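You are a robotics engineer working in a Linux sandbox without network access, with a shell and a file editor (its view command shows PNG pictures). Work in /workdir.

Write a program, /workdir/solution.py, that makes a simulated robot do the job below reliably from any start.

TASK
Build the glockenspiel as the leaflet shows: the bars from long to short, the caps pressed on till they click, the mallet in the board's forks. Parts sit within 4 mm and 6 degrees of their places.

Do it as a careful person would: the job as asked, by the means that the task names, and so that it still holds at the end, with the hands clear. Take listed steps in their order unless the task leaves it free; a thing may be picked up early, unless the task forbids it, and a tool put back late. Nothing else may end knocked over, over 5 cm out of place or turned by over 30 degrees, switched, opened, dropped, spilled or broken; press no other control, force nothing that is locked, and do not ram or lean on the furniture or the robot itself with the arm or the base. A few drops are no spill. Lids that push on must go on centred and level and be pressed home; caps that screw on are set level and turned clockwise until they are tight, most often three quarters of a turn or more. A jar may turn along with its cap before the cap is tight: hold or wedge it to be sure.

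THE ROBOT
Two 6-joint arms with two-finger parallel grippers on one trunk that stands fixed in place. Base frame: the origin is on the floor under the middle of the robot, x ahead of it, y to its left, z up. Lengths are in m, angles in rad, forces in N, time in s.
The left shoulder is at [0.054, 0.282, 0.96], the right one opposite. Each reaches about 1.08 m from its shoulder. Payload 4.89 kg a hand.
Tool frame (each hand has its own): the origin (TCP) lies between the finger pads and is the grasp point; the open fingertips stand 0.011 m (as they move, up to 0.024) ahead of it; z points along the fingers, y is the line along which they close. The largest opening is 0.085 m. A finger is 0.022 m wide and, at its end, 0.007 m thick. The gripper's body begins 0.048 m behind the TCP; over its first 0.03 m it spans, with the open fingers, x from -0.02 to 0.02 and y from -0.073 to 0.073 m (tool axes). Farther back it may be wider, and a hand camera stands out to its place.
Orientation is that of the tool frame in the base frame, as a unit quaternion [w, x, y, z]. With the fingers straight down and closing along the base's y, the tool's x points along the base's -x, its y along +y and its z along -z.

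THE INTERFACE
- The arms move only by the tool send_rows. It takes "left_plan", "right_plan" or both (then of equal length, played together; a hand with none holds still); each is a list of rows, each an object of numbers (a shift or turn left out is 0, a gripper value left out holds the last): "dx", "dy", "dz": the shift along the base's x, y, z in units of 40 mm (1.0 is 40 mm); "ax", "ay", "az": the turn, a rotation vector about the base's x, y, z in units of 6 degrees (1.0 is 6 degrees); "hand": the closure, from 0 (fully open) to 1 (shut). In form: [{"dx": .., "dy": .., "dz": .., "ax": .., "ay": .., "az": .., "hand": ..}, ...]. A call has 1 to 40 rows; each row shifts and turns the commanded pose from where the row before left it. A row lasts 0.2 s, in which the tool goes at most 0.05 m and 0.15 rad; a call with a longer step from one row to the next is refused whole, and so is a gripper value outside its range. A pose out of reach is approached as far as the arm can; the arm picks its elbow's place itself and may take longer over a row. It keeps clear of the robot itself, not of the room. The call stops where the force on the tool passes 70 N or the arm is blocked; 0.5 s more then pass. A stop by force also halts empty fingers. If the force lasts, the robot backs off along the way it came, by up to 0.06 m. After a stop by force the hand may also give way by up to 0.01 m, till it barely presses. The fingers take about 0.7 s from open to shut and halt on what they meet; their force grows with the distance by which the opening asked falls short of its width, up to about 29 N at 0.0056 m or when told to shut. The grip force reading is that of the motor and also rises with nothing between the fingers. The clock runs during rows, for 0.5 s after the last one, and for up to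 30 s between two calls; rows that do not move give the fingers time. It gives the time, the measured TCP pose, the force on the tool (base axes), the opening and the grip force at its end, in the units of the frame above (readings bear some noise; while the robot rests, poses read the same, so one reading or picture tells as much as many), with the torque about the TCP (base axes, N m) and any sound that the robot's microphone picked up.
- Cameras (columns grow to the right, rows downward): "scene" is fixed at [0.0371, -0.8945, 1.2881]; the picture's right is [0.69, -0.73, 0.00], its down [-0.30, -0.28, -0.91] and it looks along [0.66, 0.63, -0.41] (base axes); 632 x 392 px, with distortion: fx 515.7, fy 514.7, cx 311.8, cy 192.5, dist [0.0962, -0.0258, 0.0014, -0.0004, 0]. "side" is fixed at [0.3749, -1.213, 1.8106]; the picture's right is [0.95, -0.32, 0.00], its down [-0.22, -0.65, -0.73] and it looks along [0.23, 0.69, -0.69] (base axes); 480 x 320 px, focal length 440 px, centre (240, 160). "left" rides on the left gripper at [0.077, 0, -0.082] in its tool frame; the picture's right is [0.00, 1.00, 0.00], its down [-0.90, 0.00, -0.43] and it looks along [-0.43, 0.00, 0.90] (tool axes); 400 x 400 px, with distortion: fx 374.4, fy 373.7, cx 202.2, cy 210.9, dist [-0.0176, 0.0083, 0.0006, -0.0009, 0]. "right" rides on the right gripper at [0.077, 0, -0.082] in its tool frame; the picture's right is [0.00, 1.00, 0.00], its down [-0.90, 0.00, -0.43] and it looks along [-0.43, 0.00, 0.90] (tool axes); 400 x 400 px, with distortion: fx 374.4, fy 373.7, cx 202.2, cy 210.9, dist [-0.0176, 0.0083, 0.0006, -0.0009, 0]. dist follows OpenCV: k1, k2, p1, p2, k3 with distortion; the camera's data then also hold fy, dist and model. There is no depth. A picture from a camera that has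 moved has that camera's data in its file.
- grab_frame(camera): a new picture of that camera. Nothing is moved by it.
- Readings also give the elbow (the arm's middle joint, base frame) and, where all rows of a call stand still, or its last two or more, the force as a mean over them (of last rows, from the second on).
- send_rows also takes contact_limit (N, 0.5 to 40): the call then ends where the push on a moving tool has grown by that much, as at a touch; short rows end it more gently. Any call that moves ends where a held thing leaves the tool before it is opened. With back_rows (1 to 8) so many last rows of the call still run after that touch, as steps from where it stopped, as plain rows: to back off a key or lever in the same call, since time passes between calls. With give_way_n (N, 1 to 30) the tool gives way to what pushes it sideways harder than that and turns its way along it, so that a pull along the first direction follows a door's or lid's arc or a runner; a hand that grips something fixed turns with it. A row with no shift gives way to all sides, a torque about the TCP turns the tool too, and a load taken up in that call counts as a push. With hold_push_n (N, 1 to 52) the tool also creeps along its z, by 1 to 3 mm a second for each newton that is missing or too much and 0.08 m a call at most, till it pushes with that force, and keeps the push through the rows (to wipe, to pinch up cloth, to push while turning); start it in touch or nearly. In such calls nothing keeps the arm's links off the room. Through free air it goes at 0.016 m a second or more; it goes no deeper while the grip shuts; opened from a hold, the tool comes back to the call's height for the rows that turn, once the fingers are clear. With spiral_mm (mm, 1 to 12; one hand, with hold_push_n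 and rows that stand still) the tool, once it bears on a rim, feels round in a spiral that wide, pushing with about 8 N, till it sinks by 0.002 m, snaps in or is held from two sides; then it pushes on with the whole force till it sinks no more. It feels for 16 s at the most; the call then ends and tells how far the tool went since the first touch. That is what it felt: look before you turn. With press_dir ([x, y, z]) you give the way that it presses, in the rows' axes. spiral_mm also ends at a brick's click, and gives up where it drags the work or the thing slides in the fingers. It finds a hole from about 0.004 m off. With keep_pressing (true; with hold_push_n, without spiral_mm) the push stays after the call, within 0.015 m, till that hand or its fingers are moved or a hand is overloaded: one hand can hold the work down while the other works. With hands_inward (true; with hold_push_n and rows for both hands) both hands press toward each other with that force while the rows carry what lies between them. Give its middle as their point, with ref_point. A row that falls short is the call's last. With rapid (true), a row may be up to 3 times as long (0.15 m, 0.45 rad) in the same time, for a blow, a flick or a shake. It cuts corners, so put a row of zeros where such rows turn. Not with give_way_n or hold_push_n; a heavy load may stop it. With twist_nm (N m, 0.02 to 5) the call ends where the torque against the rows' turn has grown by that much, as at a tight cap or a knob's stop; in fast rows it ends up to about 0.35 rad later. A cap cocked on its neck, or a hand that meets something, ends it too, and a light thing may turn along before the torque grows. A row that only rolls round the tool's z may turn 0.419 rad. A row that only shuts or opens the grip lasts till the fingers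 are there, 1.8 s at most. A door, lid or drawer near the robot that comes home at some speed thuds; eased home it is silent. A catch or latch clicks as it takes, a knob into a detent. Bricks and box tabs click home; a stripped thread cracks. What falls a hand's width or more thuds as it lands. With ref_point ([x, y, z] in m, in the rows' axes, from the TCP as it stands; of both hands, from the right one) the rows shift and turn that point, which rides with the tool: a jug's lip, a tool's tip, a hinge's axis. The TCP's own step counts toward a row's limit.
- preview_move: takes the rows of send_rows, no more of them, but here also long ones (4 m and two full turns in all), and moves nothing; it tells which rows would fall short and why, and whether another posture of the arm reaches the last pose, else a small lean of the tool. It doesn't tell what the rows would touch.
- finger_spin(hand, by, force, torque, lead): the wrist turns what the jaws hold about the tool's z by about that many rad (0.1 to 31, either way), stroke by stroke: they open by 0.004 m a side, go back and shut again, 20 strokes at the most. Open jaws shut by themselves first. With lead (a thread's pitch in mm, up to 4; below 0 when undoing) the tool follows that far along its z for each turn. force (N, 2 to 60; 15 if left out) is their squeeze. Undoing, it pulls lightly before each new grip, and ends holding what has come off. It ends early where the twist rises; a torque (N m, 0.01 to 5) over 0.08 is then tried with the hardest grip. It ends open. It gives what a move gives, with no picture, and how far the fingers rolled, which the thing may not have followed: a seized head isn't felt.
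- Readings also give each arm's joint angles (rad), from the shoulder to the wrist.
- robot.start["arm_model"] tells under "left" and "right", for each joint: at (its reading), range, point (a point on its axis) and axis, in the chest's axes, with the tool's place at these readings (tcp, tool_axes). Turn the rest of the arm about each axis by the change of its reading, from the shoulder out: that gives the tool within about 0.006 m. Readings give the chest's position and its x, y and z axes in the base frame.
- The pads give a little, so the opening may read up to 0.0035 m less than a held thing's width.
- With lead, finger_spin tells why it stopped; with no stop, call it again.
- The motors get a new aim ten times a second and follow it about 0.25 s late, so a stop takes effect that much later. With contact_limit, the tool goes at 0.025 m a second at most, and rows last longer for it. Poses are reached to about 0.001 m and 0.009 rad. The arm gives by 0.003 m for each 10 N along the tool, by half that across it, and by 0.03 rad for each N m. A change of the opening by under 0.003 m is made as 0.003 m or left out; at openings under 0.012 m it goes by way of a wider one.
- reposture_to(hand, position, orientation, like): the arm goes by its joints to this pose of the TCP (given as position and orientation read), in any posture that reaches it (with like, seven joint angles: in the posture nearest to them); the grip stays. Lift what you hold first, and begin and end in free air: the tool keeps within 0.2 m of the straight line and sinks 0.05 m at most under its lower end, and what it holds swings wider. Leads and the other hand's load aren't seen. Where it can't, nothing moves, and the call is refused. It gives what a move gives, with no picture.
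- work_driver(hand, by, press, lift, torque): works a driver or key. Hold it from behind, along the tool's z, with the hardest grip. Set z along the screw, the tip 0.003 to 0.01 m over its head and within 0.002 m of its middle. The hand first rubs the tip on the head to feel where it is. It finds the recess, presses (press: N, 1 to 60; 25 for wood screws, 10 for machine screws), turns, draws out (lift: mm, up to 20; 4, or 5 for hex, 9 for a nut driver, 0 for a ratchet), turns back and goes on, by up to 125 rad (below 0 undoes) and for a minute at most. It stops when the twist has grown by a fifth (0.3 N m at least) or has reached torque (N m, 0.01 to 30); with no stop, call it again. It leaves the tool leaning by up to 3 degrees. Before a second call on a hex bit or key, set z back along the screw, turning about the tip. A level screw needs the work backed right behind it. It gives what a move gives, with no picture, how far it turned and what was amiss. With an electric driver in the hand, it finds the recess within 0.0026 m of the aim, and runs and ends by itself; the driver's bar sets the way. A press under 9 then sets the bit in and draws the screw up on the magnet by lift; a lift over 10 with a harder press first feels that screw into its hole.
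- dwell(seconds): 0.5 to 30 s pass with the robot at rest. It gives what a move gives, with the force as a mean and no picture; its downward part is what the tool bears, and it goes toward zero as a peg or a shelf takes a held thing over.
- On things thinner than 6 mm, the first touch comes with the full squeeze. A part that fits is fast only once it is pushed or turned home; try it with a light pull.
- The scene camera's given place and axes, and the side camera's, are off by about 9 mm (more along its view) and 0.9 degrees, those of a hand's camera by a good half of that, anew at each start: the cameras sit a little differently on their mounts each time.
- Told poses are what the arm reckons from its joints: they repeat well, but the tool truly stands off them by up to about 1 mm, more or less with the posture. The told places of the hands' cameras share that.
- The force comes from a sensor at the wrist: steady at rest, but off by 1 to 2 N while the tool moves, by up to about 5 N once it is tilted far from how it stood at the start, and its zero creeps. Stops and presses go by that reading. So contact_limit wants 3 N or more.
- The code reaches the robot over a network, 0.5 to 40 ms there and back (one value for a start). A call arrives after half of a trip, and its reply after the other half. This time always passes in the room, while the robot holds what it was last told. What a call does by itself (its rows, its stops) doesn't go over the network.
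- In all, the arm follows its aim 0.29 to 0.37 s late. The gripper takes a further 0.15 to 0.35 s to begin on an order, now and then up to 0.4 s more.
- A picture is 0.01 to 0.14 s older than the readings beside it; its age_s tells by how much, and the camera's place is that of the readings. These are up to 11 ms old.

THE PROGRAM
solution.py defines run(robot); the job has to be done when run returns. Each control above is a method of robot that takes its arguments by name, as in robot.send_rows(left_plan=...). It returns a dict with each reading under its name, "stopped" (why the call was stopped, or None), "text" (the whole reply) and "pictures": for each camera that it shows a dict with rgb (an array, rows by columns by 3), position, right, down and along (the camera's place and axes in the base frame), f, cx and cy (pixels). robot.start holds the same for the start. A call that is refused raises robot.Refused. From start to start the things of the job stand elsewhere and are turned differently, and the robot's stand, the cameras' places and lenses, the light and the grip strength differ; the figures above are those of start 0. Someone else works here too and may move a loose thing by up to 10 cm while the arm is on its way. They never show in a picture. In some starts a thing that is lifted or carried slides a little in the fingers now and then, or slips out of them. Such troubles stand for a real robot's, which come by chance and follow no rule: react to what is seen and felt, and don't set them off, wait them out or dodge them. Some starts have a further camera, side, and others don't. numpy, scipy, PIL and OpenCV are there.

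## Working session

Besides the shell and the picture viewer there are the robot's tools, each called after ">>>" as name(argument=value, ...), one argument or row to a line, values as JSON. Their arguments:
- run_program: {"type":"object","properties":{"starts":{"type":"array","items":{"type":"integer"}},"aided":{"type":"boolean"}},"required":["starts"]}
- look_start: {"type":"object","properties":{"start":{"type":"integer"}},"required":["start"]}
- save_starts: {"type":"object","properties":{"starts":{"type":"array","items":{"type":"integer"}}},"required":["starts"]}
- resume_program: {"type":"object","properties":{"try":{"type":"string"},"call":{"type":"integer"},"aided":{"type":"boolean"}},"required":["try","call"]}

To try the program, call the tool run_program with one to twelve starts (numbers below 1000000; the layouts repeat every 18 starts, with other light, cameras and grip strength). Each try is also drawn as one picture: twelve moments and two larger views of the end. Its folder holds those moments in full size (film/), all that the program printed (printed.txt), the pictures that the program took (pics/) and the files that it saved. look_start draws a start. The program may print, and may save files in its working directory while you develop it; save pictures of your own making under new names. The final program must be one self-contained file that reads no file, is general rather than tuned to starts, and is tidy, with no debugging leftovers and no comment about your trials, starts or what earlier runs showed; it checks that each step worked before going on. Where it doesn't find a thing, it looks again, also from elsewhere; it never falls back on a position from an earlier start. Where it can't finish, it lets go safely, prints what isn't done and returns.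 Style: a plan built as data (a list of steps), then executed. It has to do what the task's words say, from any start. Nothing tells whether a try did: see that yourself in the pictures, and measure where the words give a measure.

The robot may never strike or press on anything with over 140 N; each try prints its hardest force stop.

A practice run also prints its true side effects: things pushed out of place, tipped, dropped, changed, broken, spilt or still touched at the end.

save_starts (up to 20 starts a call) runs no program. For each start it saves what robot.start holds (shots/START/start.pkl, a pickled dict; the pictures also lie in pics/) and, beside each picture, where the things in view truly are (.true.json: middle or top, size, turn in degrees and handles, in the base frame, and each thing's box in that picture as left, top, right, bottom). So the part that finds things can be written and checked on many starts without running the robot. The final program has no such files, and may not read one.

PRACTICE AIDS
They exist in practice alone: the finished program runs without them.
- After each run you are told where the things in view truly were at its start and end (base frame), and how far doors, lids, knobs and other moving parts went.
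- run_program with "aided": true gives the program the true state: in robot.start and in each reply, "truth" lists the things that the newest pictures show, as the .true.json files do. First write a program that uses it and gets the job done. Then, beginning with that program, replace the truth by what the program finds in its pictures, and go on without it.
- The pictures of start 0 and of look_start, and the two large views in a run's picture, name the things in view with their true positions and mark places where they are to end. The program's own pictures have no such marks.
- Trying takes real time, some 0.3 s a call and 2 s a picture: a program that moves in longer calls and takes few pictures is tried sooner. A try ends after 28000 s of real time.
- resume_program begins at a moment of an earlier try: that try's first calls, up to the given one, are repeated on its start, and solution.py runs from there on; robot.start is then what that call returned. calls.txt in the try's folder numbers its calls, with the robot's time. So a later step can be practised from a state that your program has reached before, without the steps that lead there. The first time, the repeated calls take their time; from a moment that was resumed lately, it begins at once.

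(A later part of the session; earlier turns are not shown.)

```bash
cd /workdir; sed -n '/STEP fit the green bar after/,/TROUBLE/p' runs/037_start138/log.txt | cut -c1-150 | head -50
```

```text
STEP fit the green bar after #160
plan green bar (833.0 321.1 730.4|y6.1 t0.0) left lean 15 cant -0 x -3 open 41 turns 0 180 0.1s
   #161 travel r n17  t260 [ 435.5 -477.6 1129.7] F [-0.1, 0.2, 0.0] w85.1   
   #162 travel l n15  t263 [831.2 320.6 806.7] F [-0.4, -0.7, 0.5] w40.7   
  fit confirm green bar [163] (833.6 322.4 730.4|y6.1 t0.0) d (0.74 1.26 0.10|0.00 0.01 -0.06) sup 0.98 n179
   #164 grab l n1  t264 [830.9 322.2 784.5] F [-0.8, -0.3, 0.3] w40.7   
   #165 grab l n1 {'contact_limit': 5.0} t266 [831.1 322.  755.1] F [0.0, -0.9, 1.0] w40.7   
   #166 grab l n1  t268 [831.  322.  755.1] F [-0.3, -1.0, 0.9] w24.7   
  fit see_held green bar [167] (834.2 322.4 730.5|y6.0 t0.3) d (0.67 -0.06 0.10|-0.24 0.08 -0.08) sup 1.00 n158
  fit see_held green bar [167] (834.2 322.4 730.5|y6.0 t0.3) d (0.67 -0.06 0.10|-0.25 0.08 -0.08) sup 1.00 n158
   #168 travel l n3  t269 [831.2 322.1 805.9] F [-0.5, -1.5, -0.1] w24.7   
   #169 travel l n19  t274 [788.7 -66.5 823.8] F [-0.8, -1.0, 0.0] w24.7   
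  fit see_held green bar [170] (792.3 -66.3 799.2|y4.2 t0.4) d (0.18 -0.22 -0.01|0.41 0.08 0.08) sup 0.98 n157
  fit see_held green bar [170] (792.3 -66.3 799.2|y4.2 t0.4) d (0.19 -0.22 -0.02|0.41 0.08 0.08) sup 0.98 n156
  track 6 [170] (809.4 -49.9 718.4|y95.0 t0.1) d (-1.36 -0.80 0.07|0.06 -0.04 0.16) sup 0.83
   #171 settle l n2  t275 [789.6 -67.5 795.9] F [0.1, -0.6, 0.5] w24.7   
  fit see_held green bar [172] (793.0 -66.8 771.6|y5.4 t0.2) d (-0.13 0.43 0.24|-0.18 0.12 0.03) sup 1.00 n157
  fit see_held green bar [172] (793.0 -66.8 771.6|y5.4 t0.2) d (-0.13 0.43 0.25|-0.19 0.12 0.03) sup 1.00 n157
  track 6 [170, 172] (809.8 -50.4 718.0|y95.0 t0.0) d (-0.52 -0.42 -0.30|0.02 -0.04 -0.04) sup 0.75
   #173 settle l n1  t276 [790.  -68.7 795.7] F [-0.8, -0.5, 0.8] w24.7   
   #174 settle l n4  t278 [790.4 -68.7 795.2] F [-0.5, -0.3, 0.2] w24.7   
  fit see_held green bar [175] (793.8 -68.4 770.8|y4.6 t0.0) d (0.03 -0.32 -0.02|-0.07 -0.07 -0.04) sup 0.98 n155
  fit see_held green bar [175] (793.8 -68.4 770.8|y4.6 t0.1) d (0.02 -0.32 -0.01|-0.12 -0.07 -0.04) sup 0.98 n155
  track 6 [170, 175] (810.0 -50.6 717.9|y95.0 t0.1) d (-0.23 -0.12 -0.40|0.01 -0.06 0.04) sup 0.74
   #176 lower l n1 {'contact_limit': 5.0} t280 [790.8 -68.8 789.6] F [-0.7, -0.3, 0.3] w24.7 the force on the tool changed   
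  fit see_held green bar [177] (794.1 -68.4 764.7|y4.5 t1.0) d (-0.09 0.18 -0.48|-0.03 1.01 -0.05) sup 1.00 n156
  fit see_held green bar [177] (794.1 -68.4 764.8|y4.5 t1.0) d (-0.09 0.18 -0.48|-0.02 1.01 -0.05) sup 1.00 n156
   #178 travel l n1  t281 [790.8 -68.8 806.8] F [-0.4, -0.5, 0.1] w24.7   
   #179 travel l n3  t282 [790.3 -68.6 823.5] F [-0.6, -0.9, -0.4] w24.7   
  fit see_held green bar [180] (794.1 -68.2 799.0|y5.0 t0.2) d (-0.04 -0.14 0.23|-0.07 0.01 -0.04) sup 0.98 n155
  fit see_held green bar [180] (794.1 -68.2 799.0|y5.0 t0.2) d (-0.02 -0.14 0.23|-0.14 0.02 -0.04) sup 0.98 n155
  track 6 [180] (809.4 -49.8 718.1|y94.9 t0.1) d (0.89 0.48 -0.16|0.09 -0.03 -0.09) sup 0.81
   #181 settle l n2  t283 [789.5 -68.2 795.7] F [-0.5, -0.6, 0.4] w24.7   
   #182 settle l n4  t285 [789.3 -68.1 796.2] F [-0.5, -0.9, 0.7] w24.7   
   #183 settle l n4  t286 [789.5 -67.5 794.9] F [-0.7, -0.5, -0.1] w24.7   
  fit see_held green bar [184] (793.1 -67.3 770.4|y5.4 t0.1) d (-0.08 -0.14 0.03|0.12 0.05 0.10) sup 0.99 n158
  fit see_held green bar [184] (793.1 -67.3 770.4|y5.4 t0.1) d (-0.07 -0.14 0.03|0.12 0.04 0.10) sup 0.99 n158
  track 6 [180, 184] (809.4 -50.1 718.2|y95.0 t0.1) d (-0.32 0.04 -0.09|0.10 -0.07 0.06) sup 0.76
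   #185 lower l n1 {'contact_limit': 5.0} t288 [789.5 -67.7 789.1] F [-0.1, -0.6, 0.7] w24.7 the force on the tool changed   
  fit see_held green bar [186] (793.0 -67.2 764.7|y5.4 t1.7) d (-0.04 0.30 0.10|0.31 1.44 0.01) sup 1.00 n154
  fit see_held green bar [186] (793.0 -67.2 764.7|y5.4 t1.7) d (-0.02 0.30 0.10|0.20 1.45 0.01) sup 1.00 n154
   #187 travel l n1  t289 [789.2 -67.7 807.4] F [-1.0, -0.5, -0.3] w24.7   
   #188 travel l n3  t290 [790.3 -67.2 823.9] F [-0.6, -0.9, -0.2] w24.7   
  fit see_held green bar [189] (794.8 -67.0 799.2|y5.3 t0.1) d (0.22 -0.27 -0.42|-0.01 -0.11 -0.17) sup 0.98 n155
  fit see_held green bar [189] (794.8 -67.0 799.2|y5.3 t0.1) d (0.23 -0.27 -0.41|-0.02 -0.11 -0.17) sup 0.98 n155
  track 6 [189] (809.0 -49.7 718.1|y95.0 t0.1) d (0.40 0.34 -0.21|0.09 -0.03 -0.02) sup 0.82
   #190 settle l n2  t292 [790.5 -67.4 795.7] F [-0.6, -1.2, 0.5] w24.7   
   #191 settle l n4  t293 [790.2 -67.7 795.6] F [-0.5, -0.9, -0.1] w24.7   
  fit see_held green bar [192] (794.5 -67.4 771.2|y5.4 t0.4) d (-0.12 0.03 0.33|0.15 0.16 0.09) sup 0.99 n156
  fit see_held green bar [192] (794.5 -67.4 771.2|y5.4 t0.4) d (-0.12 0.03 0.33|0.11 0.17 0.09) sup 0.99 n156
```

```bash
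cd /workdir && ls && wc -l src/*.py && cat src/h_build.py
```

```text
alltruth.py
build.py
cam0_left.pkl
cam0_right.pkl
colstat.py
d_after.py
d_drop.py
d_drop2.py
d_drop3.py
d_flip.py
d_leaf.py
d_log.py
d_near.py
d_push.py
d_resume.py
d_settle.py
d_survey.py
d_truth.py
d_wipe.py
dev.py
dig.py
edit.py
exset.py
lib0.py
lib1.py
log.txt
margins.py
mkresume.py
model_shots.pkl
mont.py
ov.py
p_right.pkl
pfit.py
pics
reach.py
replay.py
retrack.py
runs
shots
solution.py
src
src_bak_ctx5
start0
t1.py
t10.py
t11.py
t2.py
t20.py
t21.py
t22.py
t23.py
t24.py
t3.py
t30.py
t31.py
t32.py
t33.py
t34.py
t35.py
t4.py
t40.py
t41.py
t42.py
t43.py
t44.py
t45.py
t46.py
t47.py
t48.py
t49.py
t5.py
t50.py
t51.py
t52.py
t53.py
t54.py
t55.py
t56.py
t57.py
t58.py
t6.py
t7.py
t8.py
t9.py
texam.py
theld.py
tmal.py
tmal2.py
tplan.py
trail.py
treg.py
tstat.py
tstick.py
tstock.py
tturn.py
v
  275 src/a_kit.py
  179 src/b_parts.py
  319 src/c_vision.py
  188 src/d_finding.py
  111 src/e_arms.py
  134 src/f_grasps.py
  112 src/f_turning.py
  415 src/g_bench.py
  346 src/h_build.py
 2079 total


# ---------------------------------------------------------------- building

POISE = 22 * MM
TOUCH = 5.0
WIPE_PUSH, FEEL_PUSH, CAP_PUSH = 8.0, 12.0, 52.0
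DOWN = [0, 0, -1]
NUDGES = mm(0, 0, 1.5, -1.5)  # along the held part, where the camera tells its place least well
HELD_SLACKS = {"rail": slack((2, 0.7, 0.7), (0.5, 1.5, 0.5)), "bar": slack((3, 0.7, 1.5), (1.5, 3, 0.7)),
               "cap": slack((3, 0.7, 0.4), (1, 2, 0.01)), "mallet": slack((3, 0.4, 2), (0.01, 3, 0.3))}


def sits_right(part, fit):
    most = slack((3, 2.5, 4), (90, 2.6, 1.6)) if part.kind == "mallet" else slack((3, 3, 3), (4, 3, 4))
    return bool(fit.good(0.5, 10) and np.all(np.abs(fit.off) < most))


class Builder:
    """Takes the parts and fits them, one at a time."""

    def __init__(self, bench):
        self.bench = bench
        self.grasp = None
        self.taken_from = None  # the pose that the last part had when it was taken
        self.left_at = None  # the place where it left the hand

    # ------------------------------------------------------------ taking a part

    def easiest_grasp(self, part):
        """A grasp for the part, or None; of the caps, which are all alike, for the nearest upright one."""
        bench, goal = self.bench, self.bench.goal(part)
        alike = [cap for cap in bench.loose_caps if bench.stands_upright(cap)] if part.kind == "cap" else [part]
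        for place in sorted((other.pose for other in alike), key=lambda place: apart(place[:3, 3], goal[:3, 3])):
            other = next(other for other in bench.parts if other.pose is place)
            other.pose, part.pose = part.pose, place
            if grasp := plan_grasp(part, goal, bench.arms, bench.room(without=part)):
                return grasp
        return None

    def turning_grasp(self, part):
        bench = self.bench
        return plan_turning(part, bench.clearings(part), bench.arms, bench.room(without=part))

    def choose(self, part):
        if part.kind != "cap" and part.pose is None:
            self.bench.search(part, self.left_at)
        grasp = self.turning_grasp(part) if part.face_down or part.fallen(part.pose) else self.easiest_grasp(part)
        if grasp is None and part.kind == "cap":
            self.retrieve(part)
            grasp = self.easiest_grasp(part)
        if grasp is None:
            raise Trouble(f"no hand gets at the {part.name}")
        return grasp

    def approach(self, grasp):
        part = grasp.part
        part.pose = turned(part.pose, grasp.pick_turn)
        self.bench.travel(grasp.arm, self.bench.aloft(part.pose @ inverse(grasp.held)), opening=grasp.opening)

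    def pick(self, part):
        """Take the part in hand, turning it first if it lies wrong."""
        for _ in range(7):
            grasp = self.choose(part)
            self.approach(grasp)
            view = grasp.arm.look()
            if not self.bench.confirm(part, view):
                continue
            in_doubt = part.kind == "bar" and part.handled and part.flips < 2 and not grasp.path
            if in_doubt and not shows_letter(part.pose, view):
                part.face_down = True
                continue
            self.grab(grasp)
            if not grasp.path:
                return self.see_held()
            self.turn_over()
        raise Trouble(f"the {part.name} can't be got to lie right")

    def grab(self, grasp):
        """Go down on the part from above and shut the fingers on it."""
        arm, part = grasp.arm, grasp.part
        tool = part.pose @ inverse(grasp.held)
        self.bench.forget_stand(part)
        arm.move(raised(tool, 30 * MM))
        if arm.move(tool, contact_limit=TOUCH):
            raise Trouble(f"the fingers met something on their way to the {part.name}")
        arm.grip(0.0)
        grasp.held = inverse(arm.tool) @ part.pose
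        self.grasp, self.taken_from = grasp, part.pose
        part.pose, part.handled, part.face_down = None, True, False
        if not self.holding():
            self.release()
            raise Trouble(f"the fingers didn't shut on the {part.name}")

    def holding(self):
        return -4.5 * MM < self.grasp.arm.opening - self.grasp.width < 3 * MM

    def see_held(self):
        """Measure how the part lies in the hand; gives the view, less what the part hides."""
        grasp, part = self.grasp, self.grasp.part
        if not self.holding():
            raise Trouble(f"the {part.name} isn't in the hand")
        view = grasp.arm.look()
        stayed, slid = (measure(part.outline, grasp.pose, HELD_SLACKS[part.kind], [view], reaches)
                        for reaches in (NARROW, (24, *WIDE)))
        fit = slid if slid.support > stayed.support + 0.04 and slid.found > stayed.found else stayed
        if fit.good(0.6, 6):
            grasp.held = inverse(grasp.arm.tool) @ fit.pose
        elif part.kind in ("rail", "bar"):  # a cap may not show on a dark ground, nor a ball behind the fingers
            raise Trouble(f"the {part.name} doesn't lie in the hand as it should")
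        return view.behind(part.room(grasp.pose))

    # ------------------------------------------------------------ seating it

    def seat(self, height=0.0):
        """The pose that the held part has when it is this high over its seat."""
        grasp = self.grasp
        return raised(turned(self.bench.goal(grasp.part), grasp.seat_turn) @ pose((grasp.nudge, 0, 0)), height)

    def miss(self, height):
        """How far the held part's corners are from where they would be this high over its seat: aside, and up."""
        ends = corners(self.grasp.part.boxes[0])
        off = apply(self.grasp.pose, ends) - apply(self.seat(height), ends)
        return apart(off, 0).max(), np.abs(off[:, 2]).max()

    def align(self):
        """Bring the held part right over its seat, measuring both in the same pictures."""
        bench, grasp, arm = self.bench, self.grasp, self.grasp.arm
        first = self.seat(50 * MM) @ inverse(grasp.held)
        if grasp.part.kind == "rail":
            end = apply(self.seat(), mm(-PEG_X, 0, 0))
            first = shifted(first, end - apply(first @ arm.mount, (0, -0.04, 0.24)))
        bench.travel(arm, bench.aloft(first, grasp.load), grasp.load)
        views = []
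        for _ in range(4):
            views = views[:1] + [self.see_held()]
            if not bench.track(views):
                raise Trouble("the board isn't where it was")
            aside, up = self.miss(POISE)
            if aside < 0.9 * MM and up < 3 * MM:
                return
            target = self.seat(POISE) @ inverse(grasp.held)
            if aside > 10 * MM:
                bench.travel(arm, raised(target, 25 * MM), grasp.load)
            arm.settle(target, apply(grasp.held, corners(grasp.part.boxes[0])))

    def lower(self):
        """Lower the held part onto its pegs or pins; tells whether it went on."""
        grasp, arm, drop = self.grasp, self.grasp.arm, DROPS[self.grasp.part.kind]
        arm.move(raised(arm.tool, self.seat(drop)[2, 3] - grasp.pose[2, 3]), contact_limit=TOUCH)
        if grasp.part.kind == "cap":
            if self.miss(0)[1] > 6 * MM:
                arm.send([{}] * 6, hold_push_n=FEEL_PUSH, press_dir=DOWN, spiral_mm=3)
                self.bench.track([self.see_held()])
            aside, up = self.miss(0)
            return arm.snapped or (self.holding() and aside < 4.5 * MM and up < 6 * MM)
        self.see_held()
        aside, up = self.miss(drop)
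        return aside < 2.5 * MM + abs(grasp.nudge) and up < 4 * MM

    def release(self):
        """Open the fingers a little and draw them up."""
        arm = self.grasp.arm
        arm.grip(max(self.grasp.width, arm.opening, 8 * MM) + RELEASE_SPARE)
        self.grasp, self.left_at = None, arm.tool[:3, 3]
        arm.move(raised(arm.tool, 50 * MM), pace=0.4)

    def inspect(self, part, arm):
        """Tells whether the part is seen on its seat: from where the hand is, or else from round about."""
        bench, goal = self.bench, self.bench.goal(part)
        views = [arm.look()]
        for looks in ([], SEAT_LOOKS):
            part.pose, part.fitted = goal, True
            fits = bench.track(views + bench.tour(arm, looks, goal[:3, 3]), doubted=[part])
            if fits and sits_right(part, fits[part]):
                return True
        part.pose, part.fitted = None, False
        return False

    def fit(self, part):
        if part.fitted:
            return
        self.pick(part)
        for arm in self.bench.arms:
            arm.snapped = False
        arm = self.grasp.arm
        for self.grasp.nudge in NUDGES:
            self.align()
            if self.lower():
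                break
        else:
            raise Trouble(f"the {part.name} won't go on")
        self.release()
        if not self.inspect(part, arm):
            raise Trouble(f"the {part.name} doesn't sit right")

    def touch_top(self, cap):
        """Set the shut fingertips of one hand on a cap; gives that arm."""
        top = apply(cap.pose, CAP_MIDDLE) + CAP_MIDDLE
        arm, tool = plan_press(top, self.bench.ready_arms(), self.bench.room(without=cap))
        self.bench.travel(arm, raised(tool, 15 * MM), opening=0.0)
        arm.move(raised(tool, -3 * MM), contact_limit=TOUCH)
        return arm

    def press(self, cap):
        """Press a cap home. It has to have clicked by then, since it was taken."""
        self.fit(cap)
        arm = self.touch_top(cap)
        arm.send([{}] * 8, hold_push_n=CAP_PUSH, press_dir=DOWN)
        arm.move(raised(arm.tool, 40 * MM), pace=0.5)
        if not any(arm.snapped for arm in self.bench.arms):
            raise Trouble(f"the {cap.name} didn't click")

    def review(self):
        """Look over the whole instrument; the rails, now covered, are judged by the bars on them."""
        bench, centre = self.bench, self.bench.board.pose[:3, 3] + BARS_TOP * MM * UP
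        shown = [part for part in bench.parts if part.kind != "rail"]
        views = bench.tour(bench.nearer_arm(centre), SEAT_LOOKS, centre)
        fits = bench.track(views) and bench.track(views, doubted=shown, reaches=NARROW)
        amiss = [part.name for part in shown if not (fits and sits_right(part, fits[part]))]
        if amiss:
            raise Trouble("not seen in place: " + ", ".join(amiss))

    # ------------------------------------------------------------ after a mishap

    def retrieve(self, cap):
        """Find a cap, and work on it till it stands on its hole where it can be taken."""
        bench = self.bench
        for _ in range(7):
            if cap.pose is None or not bench.examine(cap):
                bench.search(cap, self.left_at)
            if bench.stands_upright(cap):
                if plan_grasp(cap, bench.goal(cap), bench.arms, bench.room(without=cap)):
                    return
                self.draw_out(cap)
            elif grasp := self.turning_grasp(cap):
                self.approach(grasp)
                self.grab(grasp)
                self.turn_over()
            else:
                self.draw_out(cap)
        raise Trouble("a fallen cap couldn't be stood up")

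    def turn_over(self):
        """Lay the held part down along its grasp's path. Only a cap is taken to stay where it is put."""
        grasp, arm = self.grasp, self.grasp.arm
        touch, *sweep = grasp.path
        arm.move(raised(arm.tool, touch[2, 3] - arm.table + 30 * MM), pace=0.4)
        self.set_down(touch, *sweep)
        grasp.part.flips += bool(sweep)
        if grasp.part.kind != "cap":
            grasp.part.pose = None

    def draw_out(self, cap):
        """Wipe a cap that the fingers can't get round out into the open."""
        middle = apply(cap.pose, CAP_MIDDLE)
        shift = way_out(middle, self.bench.room(without=cap))
        arm = self.touch_top(cap)
        self.bench.forget_stand(cap)
        cap.pose, self.left_at = None, middle + shift
        arm.send([{}] * 3, hold_push_n=WIPE_PUSH, press_dir=DOWN)
        arm.move(shifted(arm.tool, shift), pace=0.08, hold_push_n=WIPE_PUSH, press_dir=DOWN)
        arm.move(raised(arm.tool, 40 * MM), pace=0.4)

    def regroup(self, part=None):
        """Find everything anew, and see to the caps that don't stand where they stood.

        A part that left the hand near its seat is looked for there first.
        """
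        bench = self.bench
        if part and part.handled and apart(self.left_at, bench.goal(part)[:3, 3]) < 80 * MM:
            self.inspect(part, bench.nearer_arm(self.left_at))
        bench.take_stock()
        for cap in bench.loose_caps:
            if part in bench.caps and not bench.stands_upright(cap):
                try:
                    self.retrieve(cap)
                except Trouble as trouble:
                    print(f"Leaving a cap for later: {trouble}.")
                    self.put_back()

    def set_down(self, tool, *sweep):
        arm = self.grasp.arm
        self.bench.travel(arm, raised(tool, 25 * MM), self.grasp.load)
        arm.move(tool, contact_limit=TOUCH)
        if sweep:
            arm.move(*sweep, pace=0.25, contact_limit=5 * TOUCH)
        self.grasp.part.pose = self.grasp.pose
        self.release()

    def put_back(self):
        """Set down what the hand still holds where it was taken from."""
        if self.grasp and self.grasp.arm.opening > 2 * MM:
            self.set_down(raised(self.taken_from @ inverse(self.grasp.held), -2 * MM))
        elif self.grasp:
            self.grasp, self.left_at = None, self.grasp.arm.tool[:3, 3]


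# ---------------------------------------------------------------- the plan

TRIES = 4


@dataclass
class Step:
    """What is to be done, the action that does and checks it, and what goes before another try."""
    words: str
    action: callable
    subject: tuple = ()
    afresh: callable = None


def make_plan(bench, builder):
    plan = [Step("find the board", bench.find_board)]
    plan += [Step(f"calibrate the {arm.side} camera", bench.calibrate, (arm,)) for arm in bench.arms]
    plan += [Step("find the leaflet", bench.find_leaflet), Step("find the parts", bench.find_parts)]
    for part in bench.parts:
        plan.append(Step(f"fit the {part.name}", builder.fit, (part,), builder.regroup))
        if part.kind == "cap":
            plan.append(Step(f"press the {part.name} home", builder.press, (part,), builder.regroup))
    return plan + [Step("check the instrument", builder.review, (), builder.regroup)]


def carry_out(step, builder):
    """Tells whether the step worked, at once or at a later try."""
    for attempt in range(TRIES):
        try:
            builder.put_back()
            if attempt and step.afresh:
                step.afresh(*step.subject)
            step.action(*step.subject)
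            return True
        except (Trouble, builder.bench.robot.Refused) as trouble:
            print(f"Trying to {step.words}: {trouble}.")
    return False


def run(robot):
    bench = Bench(robot)
    builder = Builder(bench)
    plan = make_plan(bench, builder)
    while plan and carry_out(plan[0], builder):
        plan.pop(0)
    if plan:
        print("Not done:", "; ".join(step.words for step in plan))
    carry_out(Step("clear the hands", bench.park_all), builder)
```

```bash
cd /workdir && cat src/g_bench.py
```

```text
# ---------------------------------------------------------------- the bench: what lies where

CRUISE = 62 * MM
ELBOW_ROOM = 0.65  # how far to either side of the board the room is taken to be free
# A look: its aim (ahead of a place, and toward the arm's side), the camera's distance, its yaw and lean in degrees.
BOARD_LOOKS = [(0, 0, 0.45, 0, 0), (0, 0.03, 0.33, -50, 10), (-0.05, 0, 0.3, 0, 30), (0, 0, 0.33, 70, 10),
               (-0.14, 0, 0.33, 25, -15)]
STOCK_LOOKS = [(-0.14, 0.03, 0.38, 25, -15), (0.03, 0.03, 0.42, 0, 0), (0.1, 0.22, 0.42, 0, 0),
               (0.12, 0.42, 0.42, 10, 0), (-0.08, 0.42, 0.42, 10, -5), (-0.08, 0.22, 0.42, 30, -5)]
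CAP_LOOKS = [(0, 0, 0.19, yaw, 15) for yaw in (-70, 0, 70)]
SEAT_LOOKS = [(0, 0, 0.28, -40, 10), (0, 0, 0.28, 0, 30), (0, 0, 0.28, 50, 10)]
SECOND_LOOKS = [(0, 0, 0.36, -30, 0), (0, 0, 0.36, 30, 20)]
LEAFLET_LOOKS = [(0.27, 0, 0.6, 5, 30), (0.27, 0, 0.6, 22, 30)]
SEARCH_SLANTS = [(0, -10), (50, 0)]  # yaw and lean

FIXED_SLACK = np.full(6, 1e-6)
FOUND_SLACK = slack((4, 4, 4), (2, 2, 3))
LEVEL_SLACK = slack((4, 4, 4), (0.1, 0.1, 0.1))
RESTING_SLACK = slack((4, 4, 0.3), (0.1, 0.1, 3))
FALLEN_SLACK = slack((4, 0.3, 4), (0.1, 3, 0.1))
BOARD_SLACK = slack((3, 3, 0.4), (0.1, 0.1, 1))
PLAY_SLACKS = {"rail": slack((0.4, 0.4, 0.05), (0.02, 0.02, 0.15)), "bar": slack((0.8, 0.8, 0.1), (0.1, 0.1, 0.8)),
               "cap": slack((0.6, 0.6, 0.3), (0.1, 0.1, 0.1)), "mallet": slack((2, 0.7, 0.7), (0.1, 0.3, 0.5))}
DOUBT_SLACK = slack((2, 2, 2), (2, 2, 2))
# The support and the number of edge points with which a loose part counts as found.
EVIDENCE = {"rail": (0.72, 40), "bar": (0.76, 40), "cap": (0.8, 15), "mallet": (0.6, 15)}
HINT = (0.5, 10)
# How a cap may lie: how far it is tipped, and toward where (degrees).
CAP_LIES = [(0, 0), *product([90], range(0, 180, 15)), *product([45], range(0, 360, 30))]
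WIDE, NARROW = (14, 9, 5, 3, 2), (5, 3, 2)


def merit(fit):
    """Ranks the fits of a loose part; one that has it resting on something known gets a bonus."""
    return fit.support * min(1, fit.count / 25) + 0.1 * (fit.slack[:3].min() < MM)


class Bench:
    """The arms, and what is known of the things on the table."""

    def __init__(self, robot):
        self.robot = robot
        self.arms = [Arm(robot, side) for side in ("left", "right")]
        self.board, self.mallet = make_board(), make_mallet()
        self.rails = [make_rail("red", 1), make_rail("green", -1)]
        self.bars = [make_bar(index) for index in range(8)]
        self.caps = [make_cap(index) for index in range(8)]
        self.parts = [*self.rails, *self.bars, *self.caps, self.mallet]
        self.leaflet = []
        self.stands = []  # places where a cap is known to stand on its hole
        self.mirages = []  # places where something only looked like a cap
        self.busy = None  # the arm that is out over the table

    @property
    def table(self):
        return (self.busy or self.arms[0]).table

    @property
    def built(self):
        return [self.board] + [part for part in self.parts if part.fitted]

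    @property
    def loose_caps(self):
        return [cap for cap in self.caps if not cap.fitted]

    def facing(self, place):
        """The frame on the table under this place whose x points away from the robot."""
        return level((*place[:2], self.table), np.arctan2(place[1], place[0]))

    def room(self, without=None):
        """The room that everything known takes, but for one part."""
        room = [(raised(np.eye(4), self.table), np.array([(-2, 2), (-2, 2), (-0.1, 0)]))] + self.leaflet
        if self.board.pose is not None:
            frame = self.facing(self.board.pose[:3, 3])
            room += [(frame, np.array([(-2, 2), (side * ELBOW_ROOM, side * 2), (0, 2)])) for side in (-1, 1)]
        for part in [self.board] + self.parts:
            if part.pose is not None and part is not without:
                room += part.room()
            if part.rack_pose is not None:
                room += [(part.rack_pose, box) for box in part.rack]
        return room

    def clearings(self, part):
        """Frames on the table with room to turn the part, each after a cost for how tight it is; the best first."""
        frame, others = self.facing(self.board.pose[:3, 3]), self.room(without=part)[1:]
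        step, yaws = (0.02, 24) if part.kind == "rail" else (0.04, 12)
        places = list(product(np.arange(-0.14, 0.15, 0.04), np.arange(-0.4, 0.41, step), [0]))
        found = []
        for yaw in np.arange(yaws) * 2 * np.pi / yaws:
            frames = [frame @ level(place, yaw) for place in places]
            spare = gaps([(free, CLEARINGS[part.kind]) for free in frames], others).min(1)
            found += [(40 * ramp(-gap, -25 * MM, 0), free) for gap, free in zip(spare, frames) if gap > 0]
        return sorted(found, key=lambda clearing: clearing[0])

    # ------------------------------------------------------------ getting about

    def park(self, arm):
        known = self.board.pose is not None
        swing = arm.bearing(self.board.pose[:3, 3]) + arm.sign * 35 * DEG if known else arm.bearing(arm.tool[:3, 3])
        self.travel(arm, arm.parking(swing), opening=FULL_OPENING)
        self.busy = None

    def park_all(self):
        for arm in self.ready_arms():
            self.park(arm)

    def aloft(self, tool, load=()):
        return over(tool, self.table + CRUISE, load)

    def travel(self, arm, target, load=(), opening=None):
        """Go up, across and down to the target, by a way that is in reach and clear of the leaflet."""
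        if self.busy not in (None, arm):
            self.park(self.busy)
        self.busy = arm
        start, end = self.aloft(arm.tool, load), self.aloft(target, load)
        shape = hand_room(arm.opening) + list(load)

        def fault(middle):
            way = [between(*leg, share) for leg in ((start, middle), (middle, end)) for share in np.arange(1, 6) / 6]
            near = [gaps(carried(tool, shape), self.leaflet).min() < 10 * MM for tool in way if self.leaflet]
            return sum(not arm.reaches(tool) for tool in way) + 10 * sum(near)

        half = between(start, end, 0.5)
        inward = -heading(arm.bearing(half[:3, 3]))
        middles = [pose(half[:3, 3] + pull * inward, turn_of(level((0, 0, 0), turn) @ half))
                   for turn in HALF_TURNS for pull in (0, 0.05, 0.1, 0.15, 0.2)]
        middle = self.aloft(middles[0] if fault(middles[0]) == 0 else min(middles, key=fault), load)
        stopped = start[2, 3] > arm.tool[2, 3] + 3 * MM and arm.move(start, pace=0.5)
        stopped = stopped or arm.move(middle, end, target, pace=0.6 if load else 1.0, opening=opening)
        if stopped and "left the tool" in stopped:
            raise Trouble("it slipped out of the fingers")
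        if stopped or np.linalg.norm((arm.tool - target)[:3, 3]) > 10 * MM:
            raise Trouble(f"the {arm.side} arm didn't get through ({stopped or 'it fell short'})")

    def look_at(self, arm, target, distance, yaw=0.0, lean=0.0):
        """A view of the target, as near to the wished direction as the arm gets; None if it can't be had."""
        for more in np.arange(0, 46 * DEG - lean, 5 * DEG):
            tool = arm.viewpoint(target, distance, arm.bearing(target) + yaw * (1 - more / (70 * DEG)), lean + more)
            if arm.reaches(tool) and crowding(tool, FULL_OPENING, self.room()) == 0:
                self.travel(arm, tool, opening=FULL_OPENING)
                return arm.look()
        return None

    def tour(self, arm, looks, centre):
        """Views for a list of looks round `centre`."""
        frame = raised(self.facing(centre), centre[2] - self.table)
        views = []
        for ahead, aside, distance, yaw, lean in looks:
            target = apply(frame, (ahead, arm.sign * aside, 0))
            views.append(self.look_at(arm, target, distance, arm.sign * yaw * DEG, lean * DEG))
        return [view for view in views if view]

    def nearer_arm(self, place):
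        return min(self.arms, key=lambda arm: apart(arm.base, place) - 0.1 * (arm is self.busy))

    def ready_arms(self):
        """The arms, the one that is out over the table first."""
        return sorted(self.arms, key=lambda arm: arm is not self.busy)

    def arms_by_nearness(self):
        return sorted(self.arms, key=lambda arm: apart(arm.base, self.board.pose[:3, 3]))

    # ------------------------------------------------------------ surveys

    def board_guesses(self):
        """Places where the board may be, the likeliest first: from the scene camera, then between the hands."""
        picture = self.robot.grab_frame(camera="scene")["pictures"]["scene"]
        view = View(picture, Camera(gains=grey_balance([picture])))
        middle = np.mean([self.robot.start[f"{arm.side}_position"] for arm in self.arms], axis=0)
        fits = [measure(self.board.outline, guess, slack((20, 20, 5), (1, 1, 5)), [view], (6, 4, 3, 2))
                for guess in spot(self.board.patches[0], [view], np.r_[middle[:2], self.table], 0.7, most=5, least=0.1)]
        seen = [fit.pose[:3, 3] for fit in sorted(fits, key=lambda fit: -fit.support) if fit.good(0.5, 50)]
        ahead = np.arctan2(middle[1], middle[0])
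        return seen + [0.8 * heading(ahead + turn * DEG) + self.table * UP for turn in (0, -10, 10, -20, 20)]

    def find_board(self):
        self.park_all()
        for place in self.board_guesses():
            for view in self.tour(self.nearer_arm(place), BOARD_LOOKS[:1], place):
                view.camera.gains = grey_balance([view.picture])
                for guess in spot(self.board.patches[0], [view], np.r_[place[:2], self.table], 0.4):
                    fit = measure(self.board.outline, guess, slack((10, 10, 20), (1, 1, 3)), [view], WIDE)
                    if fit.good(0.72, 280):
                        self.board.pose = level(fit.pose[:3, 3], yaw_of(fit.pose))
                        self.park_all()
                        return
        raise Trouble("the board is nowhere to be seen")

    def calibrate(self, arm):
        """Learn the camera's mounting and the table's height from views of the bare board and of the fingers."""
        views = self.tour(arm, BOARD_LOOKS, self.board.pose[:3, 3])
        if len(views) < 3:
            return
        arm.camera.gains = grey_balance([view.picture for view in views])
        guess = (spot(self.board.patches[0], views, self.board.pose[:3, 3], 0.35, most=1) or [self.board.pose])[0]
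        fit = Fit(self.board.outline, guess, slack((10, 10, 20), (0.05, 0.05, 3)), views)
        solve([fit], (20, 14, 10, 6, 4), arm.camera)
        pads = [Fit([Pads(arm.opening)], view.told @ inverse(arm.mount), FIXED_SLACK, [View(view.picture, arm.camera)])
                for view in views]
        solve([fit, *pads], (12, 8, 5, 3, 2, 2), arm.camera)
        if not fit.good(0.8, 600):
            arm.camera.offset = np.eye(4)
            raise Trouble(f"the {arm.side} camera's views of the board don't agree")
        self.board.pose, arm.table = forks_ahead(fit.pose, views), fit.pose[2, 3]

    def find_leaflet(self):
        for arm in self.arms_by_nearness():
            pair = self.tour(arm, LEAFLET_LOOKS, self.board.pose[:3, 3] + 0.1 * UP)
            self.leaflet = leaflet_room(standing_points(*pair), arm.table) if len(pair) == 2 else []
            if self.leaflet:
                return

    def take_stock(self):
        """Look over the whole table, and find the instrument and all loose parts anew."""
        loose, centre = [part for part in self.parts if not part.fitted], self.board.pose[:3, 3]
        views = [view for arm in self.arms_by_nearness() for view in self.tour(arm, STOCK_LOOKS, centre)]
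        self.follow_board(views)
        centre, self.mirages = self.board.pose[:3, 3], []
        for part in loose:
            part.pose = None
        for part in loose:
            if part.kind != "cap":
                self.find(part, views, centre, 0.72)
        for cap, fit in zip(self.loose_caps, self.candidates(make_cap(0), views, centre, 0.72, most=40)):
            cap.pose = fit.pose

    def find_parts(self):
        self.take_stock()
        self.stands = [cap.pose[:3, 3] for cap in self.caps if cap.pose is not None]
        for part in self.parts:
            if part.pose is None:
                try:
                    self.search(part)
                except Trouble as trouble:
                    print(f"To be looked for again at its turn: {trouble}.")

    # ------------------------------------------------------------ loose parts

    def among_others(self, part, frame):
        """The part's outline at this pose, less what other parts hide."""
        outline = part.side_outline if part.fallen(frame) else part.outline
        return [Piece(outline, carried(inverse(frame), self.room(without=part)[1:]))]

    def measure_loose(self, part, guess, views, reaches=WIDE):
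        """Fit a loose part as lying the way it is guessed to, or higher or tilted if that fits much better."""
        rest = min(self.table + np.array(part.rests), key=lambda height: abs(height - guess[2, 3]))
        if abs(rest - guess[2, 3]) < 3.5 * MM and tilt_of(guess) < 2 * DEG:
            guess = level((*guess[:2, 3], rest), yaw_of(guess))
        outline = self.among_others(part, guess)
        fit = measure(outline, guess, FALLEN_SLACK if part.fallen(guess) else RESTING_SLACK, views, reaches)
        if part.kind != "cap" and not fit.good(0.9):
            free = measure(outline, fit.pose, LEVEL_SLACK if part.kind == "mallet" else FOUND_SLACK, views, reaches)
            fit = free if free.support > fit.support + 0.1 else fit
        return fit

    def may_be_cap(self, cap, guess):
        """Whether something bears a cap at this pose, and the place isn't that of another cap or of a mirage."""
        bearers = [self.room()[0]] + [box for part in self.built if part.kind != "cap" for box in part.room()]
        known = [other.pose[:3, 3] for other in self.caps if other is not cap and other.pose is not None]
        return (gaps(cap.room(raised(guess, -3 * MM)), bearers).min() < 0
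                and all(apart(guess[:3, 3], place) > 10 * MM for place in known + self.mirages))

    def candidates(self, part, views, centre, reach, most=12, evidence=None):
        """Good fits of the part round `centre` where no other part is known to be, the best first."""
        fits = []
        for patch, rest in product(part.patches, part.rests):
            guesses = spot(patch, views, np.r_[centre[:2], self.table + rest], reach, most)
            for guess, lie in product(guesses, patch.lies):
                near = showing(views, guess[:3, 3])
                if near and part.kind != "cap":
                    fits.append(self.measure_loose(part, guess @ lie, near))
                    if part.kind == "mallet" and fits[-1].good(0.6):
                        aim_stick(fits[-1], np.pi)
                elif near and self.may_be_cap(part, guess):
                    fits.append(self.measure_loose(part, guess, near, NARROW))
            if part.kind != "cap" and any(fit.good(0.9, 60) for fit in fits):
                break
        others = [other for other in [self.board] + self.parts if other is not part and other.pose is not None]
        if part.kind == "cap":
            taken = [box for other in others for box in other.room()]
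        else:
            taken = [other.room()[0] for other in others if other.kind != "cap"]
        for fit in sorted(fits, key=merit, reverse=True):
            if fit.good(*evidence or EVIDENCE[part.kind]) and gaps(part.room(fit.pose), taken).min() > -3 * MM:
                taken += part.room(fit.pose)
                yield fit

    def find(self, part, views, centre, reach, evidence=None):
        fit = next(self.candidates(part, views, centre, reach, evidence=evidence), None)
        part.pose = fit.pose if fit else None
        if fit and abs(fit.pose[2, 3] - self.table - part.rests[0]) < 3 * MM:
            part.rack_pose = fit.pose
        return fit is not None

    def confirm(self, part, view):
        """Measure a loose part in a close view; tells whether it lies where it was thought to."""
        was = part.pose
        fit = self.measure_loose(part, was, [view])
        if fit.good(0.55 if part.kind == "cap" else 0.65):
            part.pose = fit.pose
            return True
        if not self.find(part, [view], was[:3, 3], 0.2):
            self.search(part, was[:3, 3])
        return False

    def stands_upright(self, cap):
        return cap.pose is not None and any(apart(cap.pose[:3, 3], place) < 6 * MM for place in self.stands)

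    def forget_stand(self, part):
        self.stands = [place for place in self.stands if apart(part.pose[:3, 3], place) > 6 * MM]

    def lie_of(self, cap, middle, views):
        """The pose of a cap that these close views show near this place; None if they show none."""
        lies = [tipped(level((*middle[:2], rest), yaw * DEG), tip * DEG) for rest in self.table + np.array(cap.rests)
                if abs(rest - middle[2]) < 20 * MM for tip, yaw in CAP_LIES]
        score, found = max((match(self.among_others(cap, lie), lie, views) for lie in lies), key=lambda tried: tried[0])
        support = np.mean([self.measure_loose(cap, found, [view], NARROW).support for view in views])
        return hole_end(found, views) if score + support > 1.15 and tint(found, views) < 0.27 else None

    def examine(self, cap):
        """See from close by how a cap lies; tells whether it is there at all."""
        middle = apply(cap.pose, CAP_MIDDLE)
        views = self.tour(self.nearer_arm(middle), CAP_LOOKS, middle)
        self.forget_stand(cap)
        cap.pose = self.lie_of(cap, middle, views) if views else None
        if cap.pose is None:
            self.mirages.append(middle)
        elif tilt_of(cap.pose) < 10 * DEG:
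            self.stands.append(cap.pose[:3, 3])
        return cap.pose is not None

    def follow_up(self, part, view, place, evidence):
        """Take a closer look at what may be the part in this view; tells whether it is found."""
        if part.kind == "cap":
            while self.find(part, [view], place, 0.25, evidence):
                if self.examine(part):
                    return True
        elif self.find(part, [view], place, 0.25, evidence):
            place = part.pose[:3, 3]
            views = self.tour(self.nearer_arm(place), SECOND_LOOKS, place)
            return self.find(part, views, place, 0.25)
        return False

    def search(self, part, near=None):
        """Look for a part round `near`, then all over the table: for a plain sight of it, then for any hint."""
        frame = self.facing(self.board.pose[:3, 3])
        places = [apply(frame, (ahead, aside, 0)) for ahead in (-0.14, 0.1) for aside in (-0.4, -0.2, 0, 0.2, 0.4)]
        looks = []
        if near is not None:
            places.sort(key=lambda place: apart(place, near))
            looks += product(SEARCH_SLANTS, [np.r_[near[:2], self.table]], [HINT])
        looks += [*product(SEARCH_SLANTS[:1], places, [EVIDENCE[part.kind]]), *product(SEARCH_SLANTS, places, [HINT])]
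        for (yaw, lean), place, evidence in looks:
            arm = self.nearer_arm(place)
            view = self.look_at(arm, place, 0.34, arm.sign * yaw * DEG, lean * DEG)
            if view and self.follow_up(part, view, place, evidence):
                return
        raise Trouble(f"the {part.name} is nowhere to be seen")

    # ------------------------------------------------------------ the instrument

    def measure_built(self, views, guess, doubted, reaches):
        """Fits for the board and all that is on it, each part within its play unless it is doubted."""
        def outline(part):
            others = [box for other in self.built if other is not part for box in other.room()]
            return [Piece(part.outline, carried(inverse(part.pose), others))]

        board = Fit(outline(self.board), level((*guess[:2, 3], self.table), yaw_of(guess)), BOARD_SLACK, views)
        fits = {self.board: board}
        for part in self.built[1:]:
            play = DOUBT_SLACK if part in doubted else PLAY_SLACKS[part.kind]
            fits[part] = Fit(outline(part), part.seat, play, views, board)
        solve(list(fits.values()), reaches)
        if self.mallet in doubted:
            aim_stick(fits[self.mallet], 8 * DEG, 6 * DEG if len(views) > 1 else 0)
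        return fits

    def track(self, views, doubted=(), reaches=WIDE, elsewhere=()):
        """Measure the instrument where it was, or at the one of some other poses that the views bear out best.

        Gives each part's fit, or None if the views don't show it there.
        """
        def support(fits):
            sure = [fit for part, fit in fits.items() if part not in doubted]
            return sum(fit.found for fit in sure) / max(33, sum(fit.visible for fit in sure))

        fits = max((self.measure_built(views, guess, doubted, reaches) for guess in (self.board.pose, *elsewhere)),
                   key=support)
        if support(fits) < 0.6:
            return None
        for part, fit in fits.items():
            part.pose = fit.pose
        return fits

    def follow_board(self, views):
        """Measure the instrument, also where it has been moved since it was last seen."""
        was = self.board.pose
        views = showing(views, was[:3, 3], most=4)
        spotted = [guess if guess[:2, 0] @ was[:2, 0] > 0 else turned(guess, np.pi)
                   for guess in spot(self.board.patches[0], views, was[:3, 3], 0.4, most=2, least=0.1)]
        if not self.track(views, elsewhere=spotted):
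            raise Trouble("the board isn't to be seen")

    def goal(self, part):
        """Where the part belongs now: bars and caps go by the pins, the rest by the board."""
        seat = self.board.pose @ part.seat
        if part.kind in ("bar", "cap") and all(rail.fitted for rail in self.rails):
            index = (self.bars if part.kind == "bar" else self.caps).index(part)
            back, front = (apply(rail.pose, mm(PIN_XS[index], 0, FELT_TOP)) for rail in self.rails)
            if part.kind == "cap":
                return level(back + BAR_TOP * MM * UP, yaw_of(seat))
            return level((back + front) / 2, np.arctan2(*(back - front)[1::-1]))
        return seat
```

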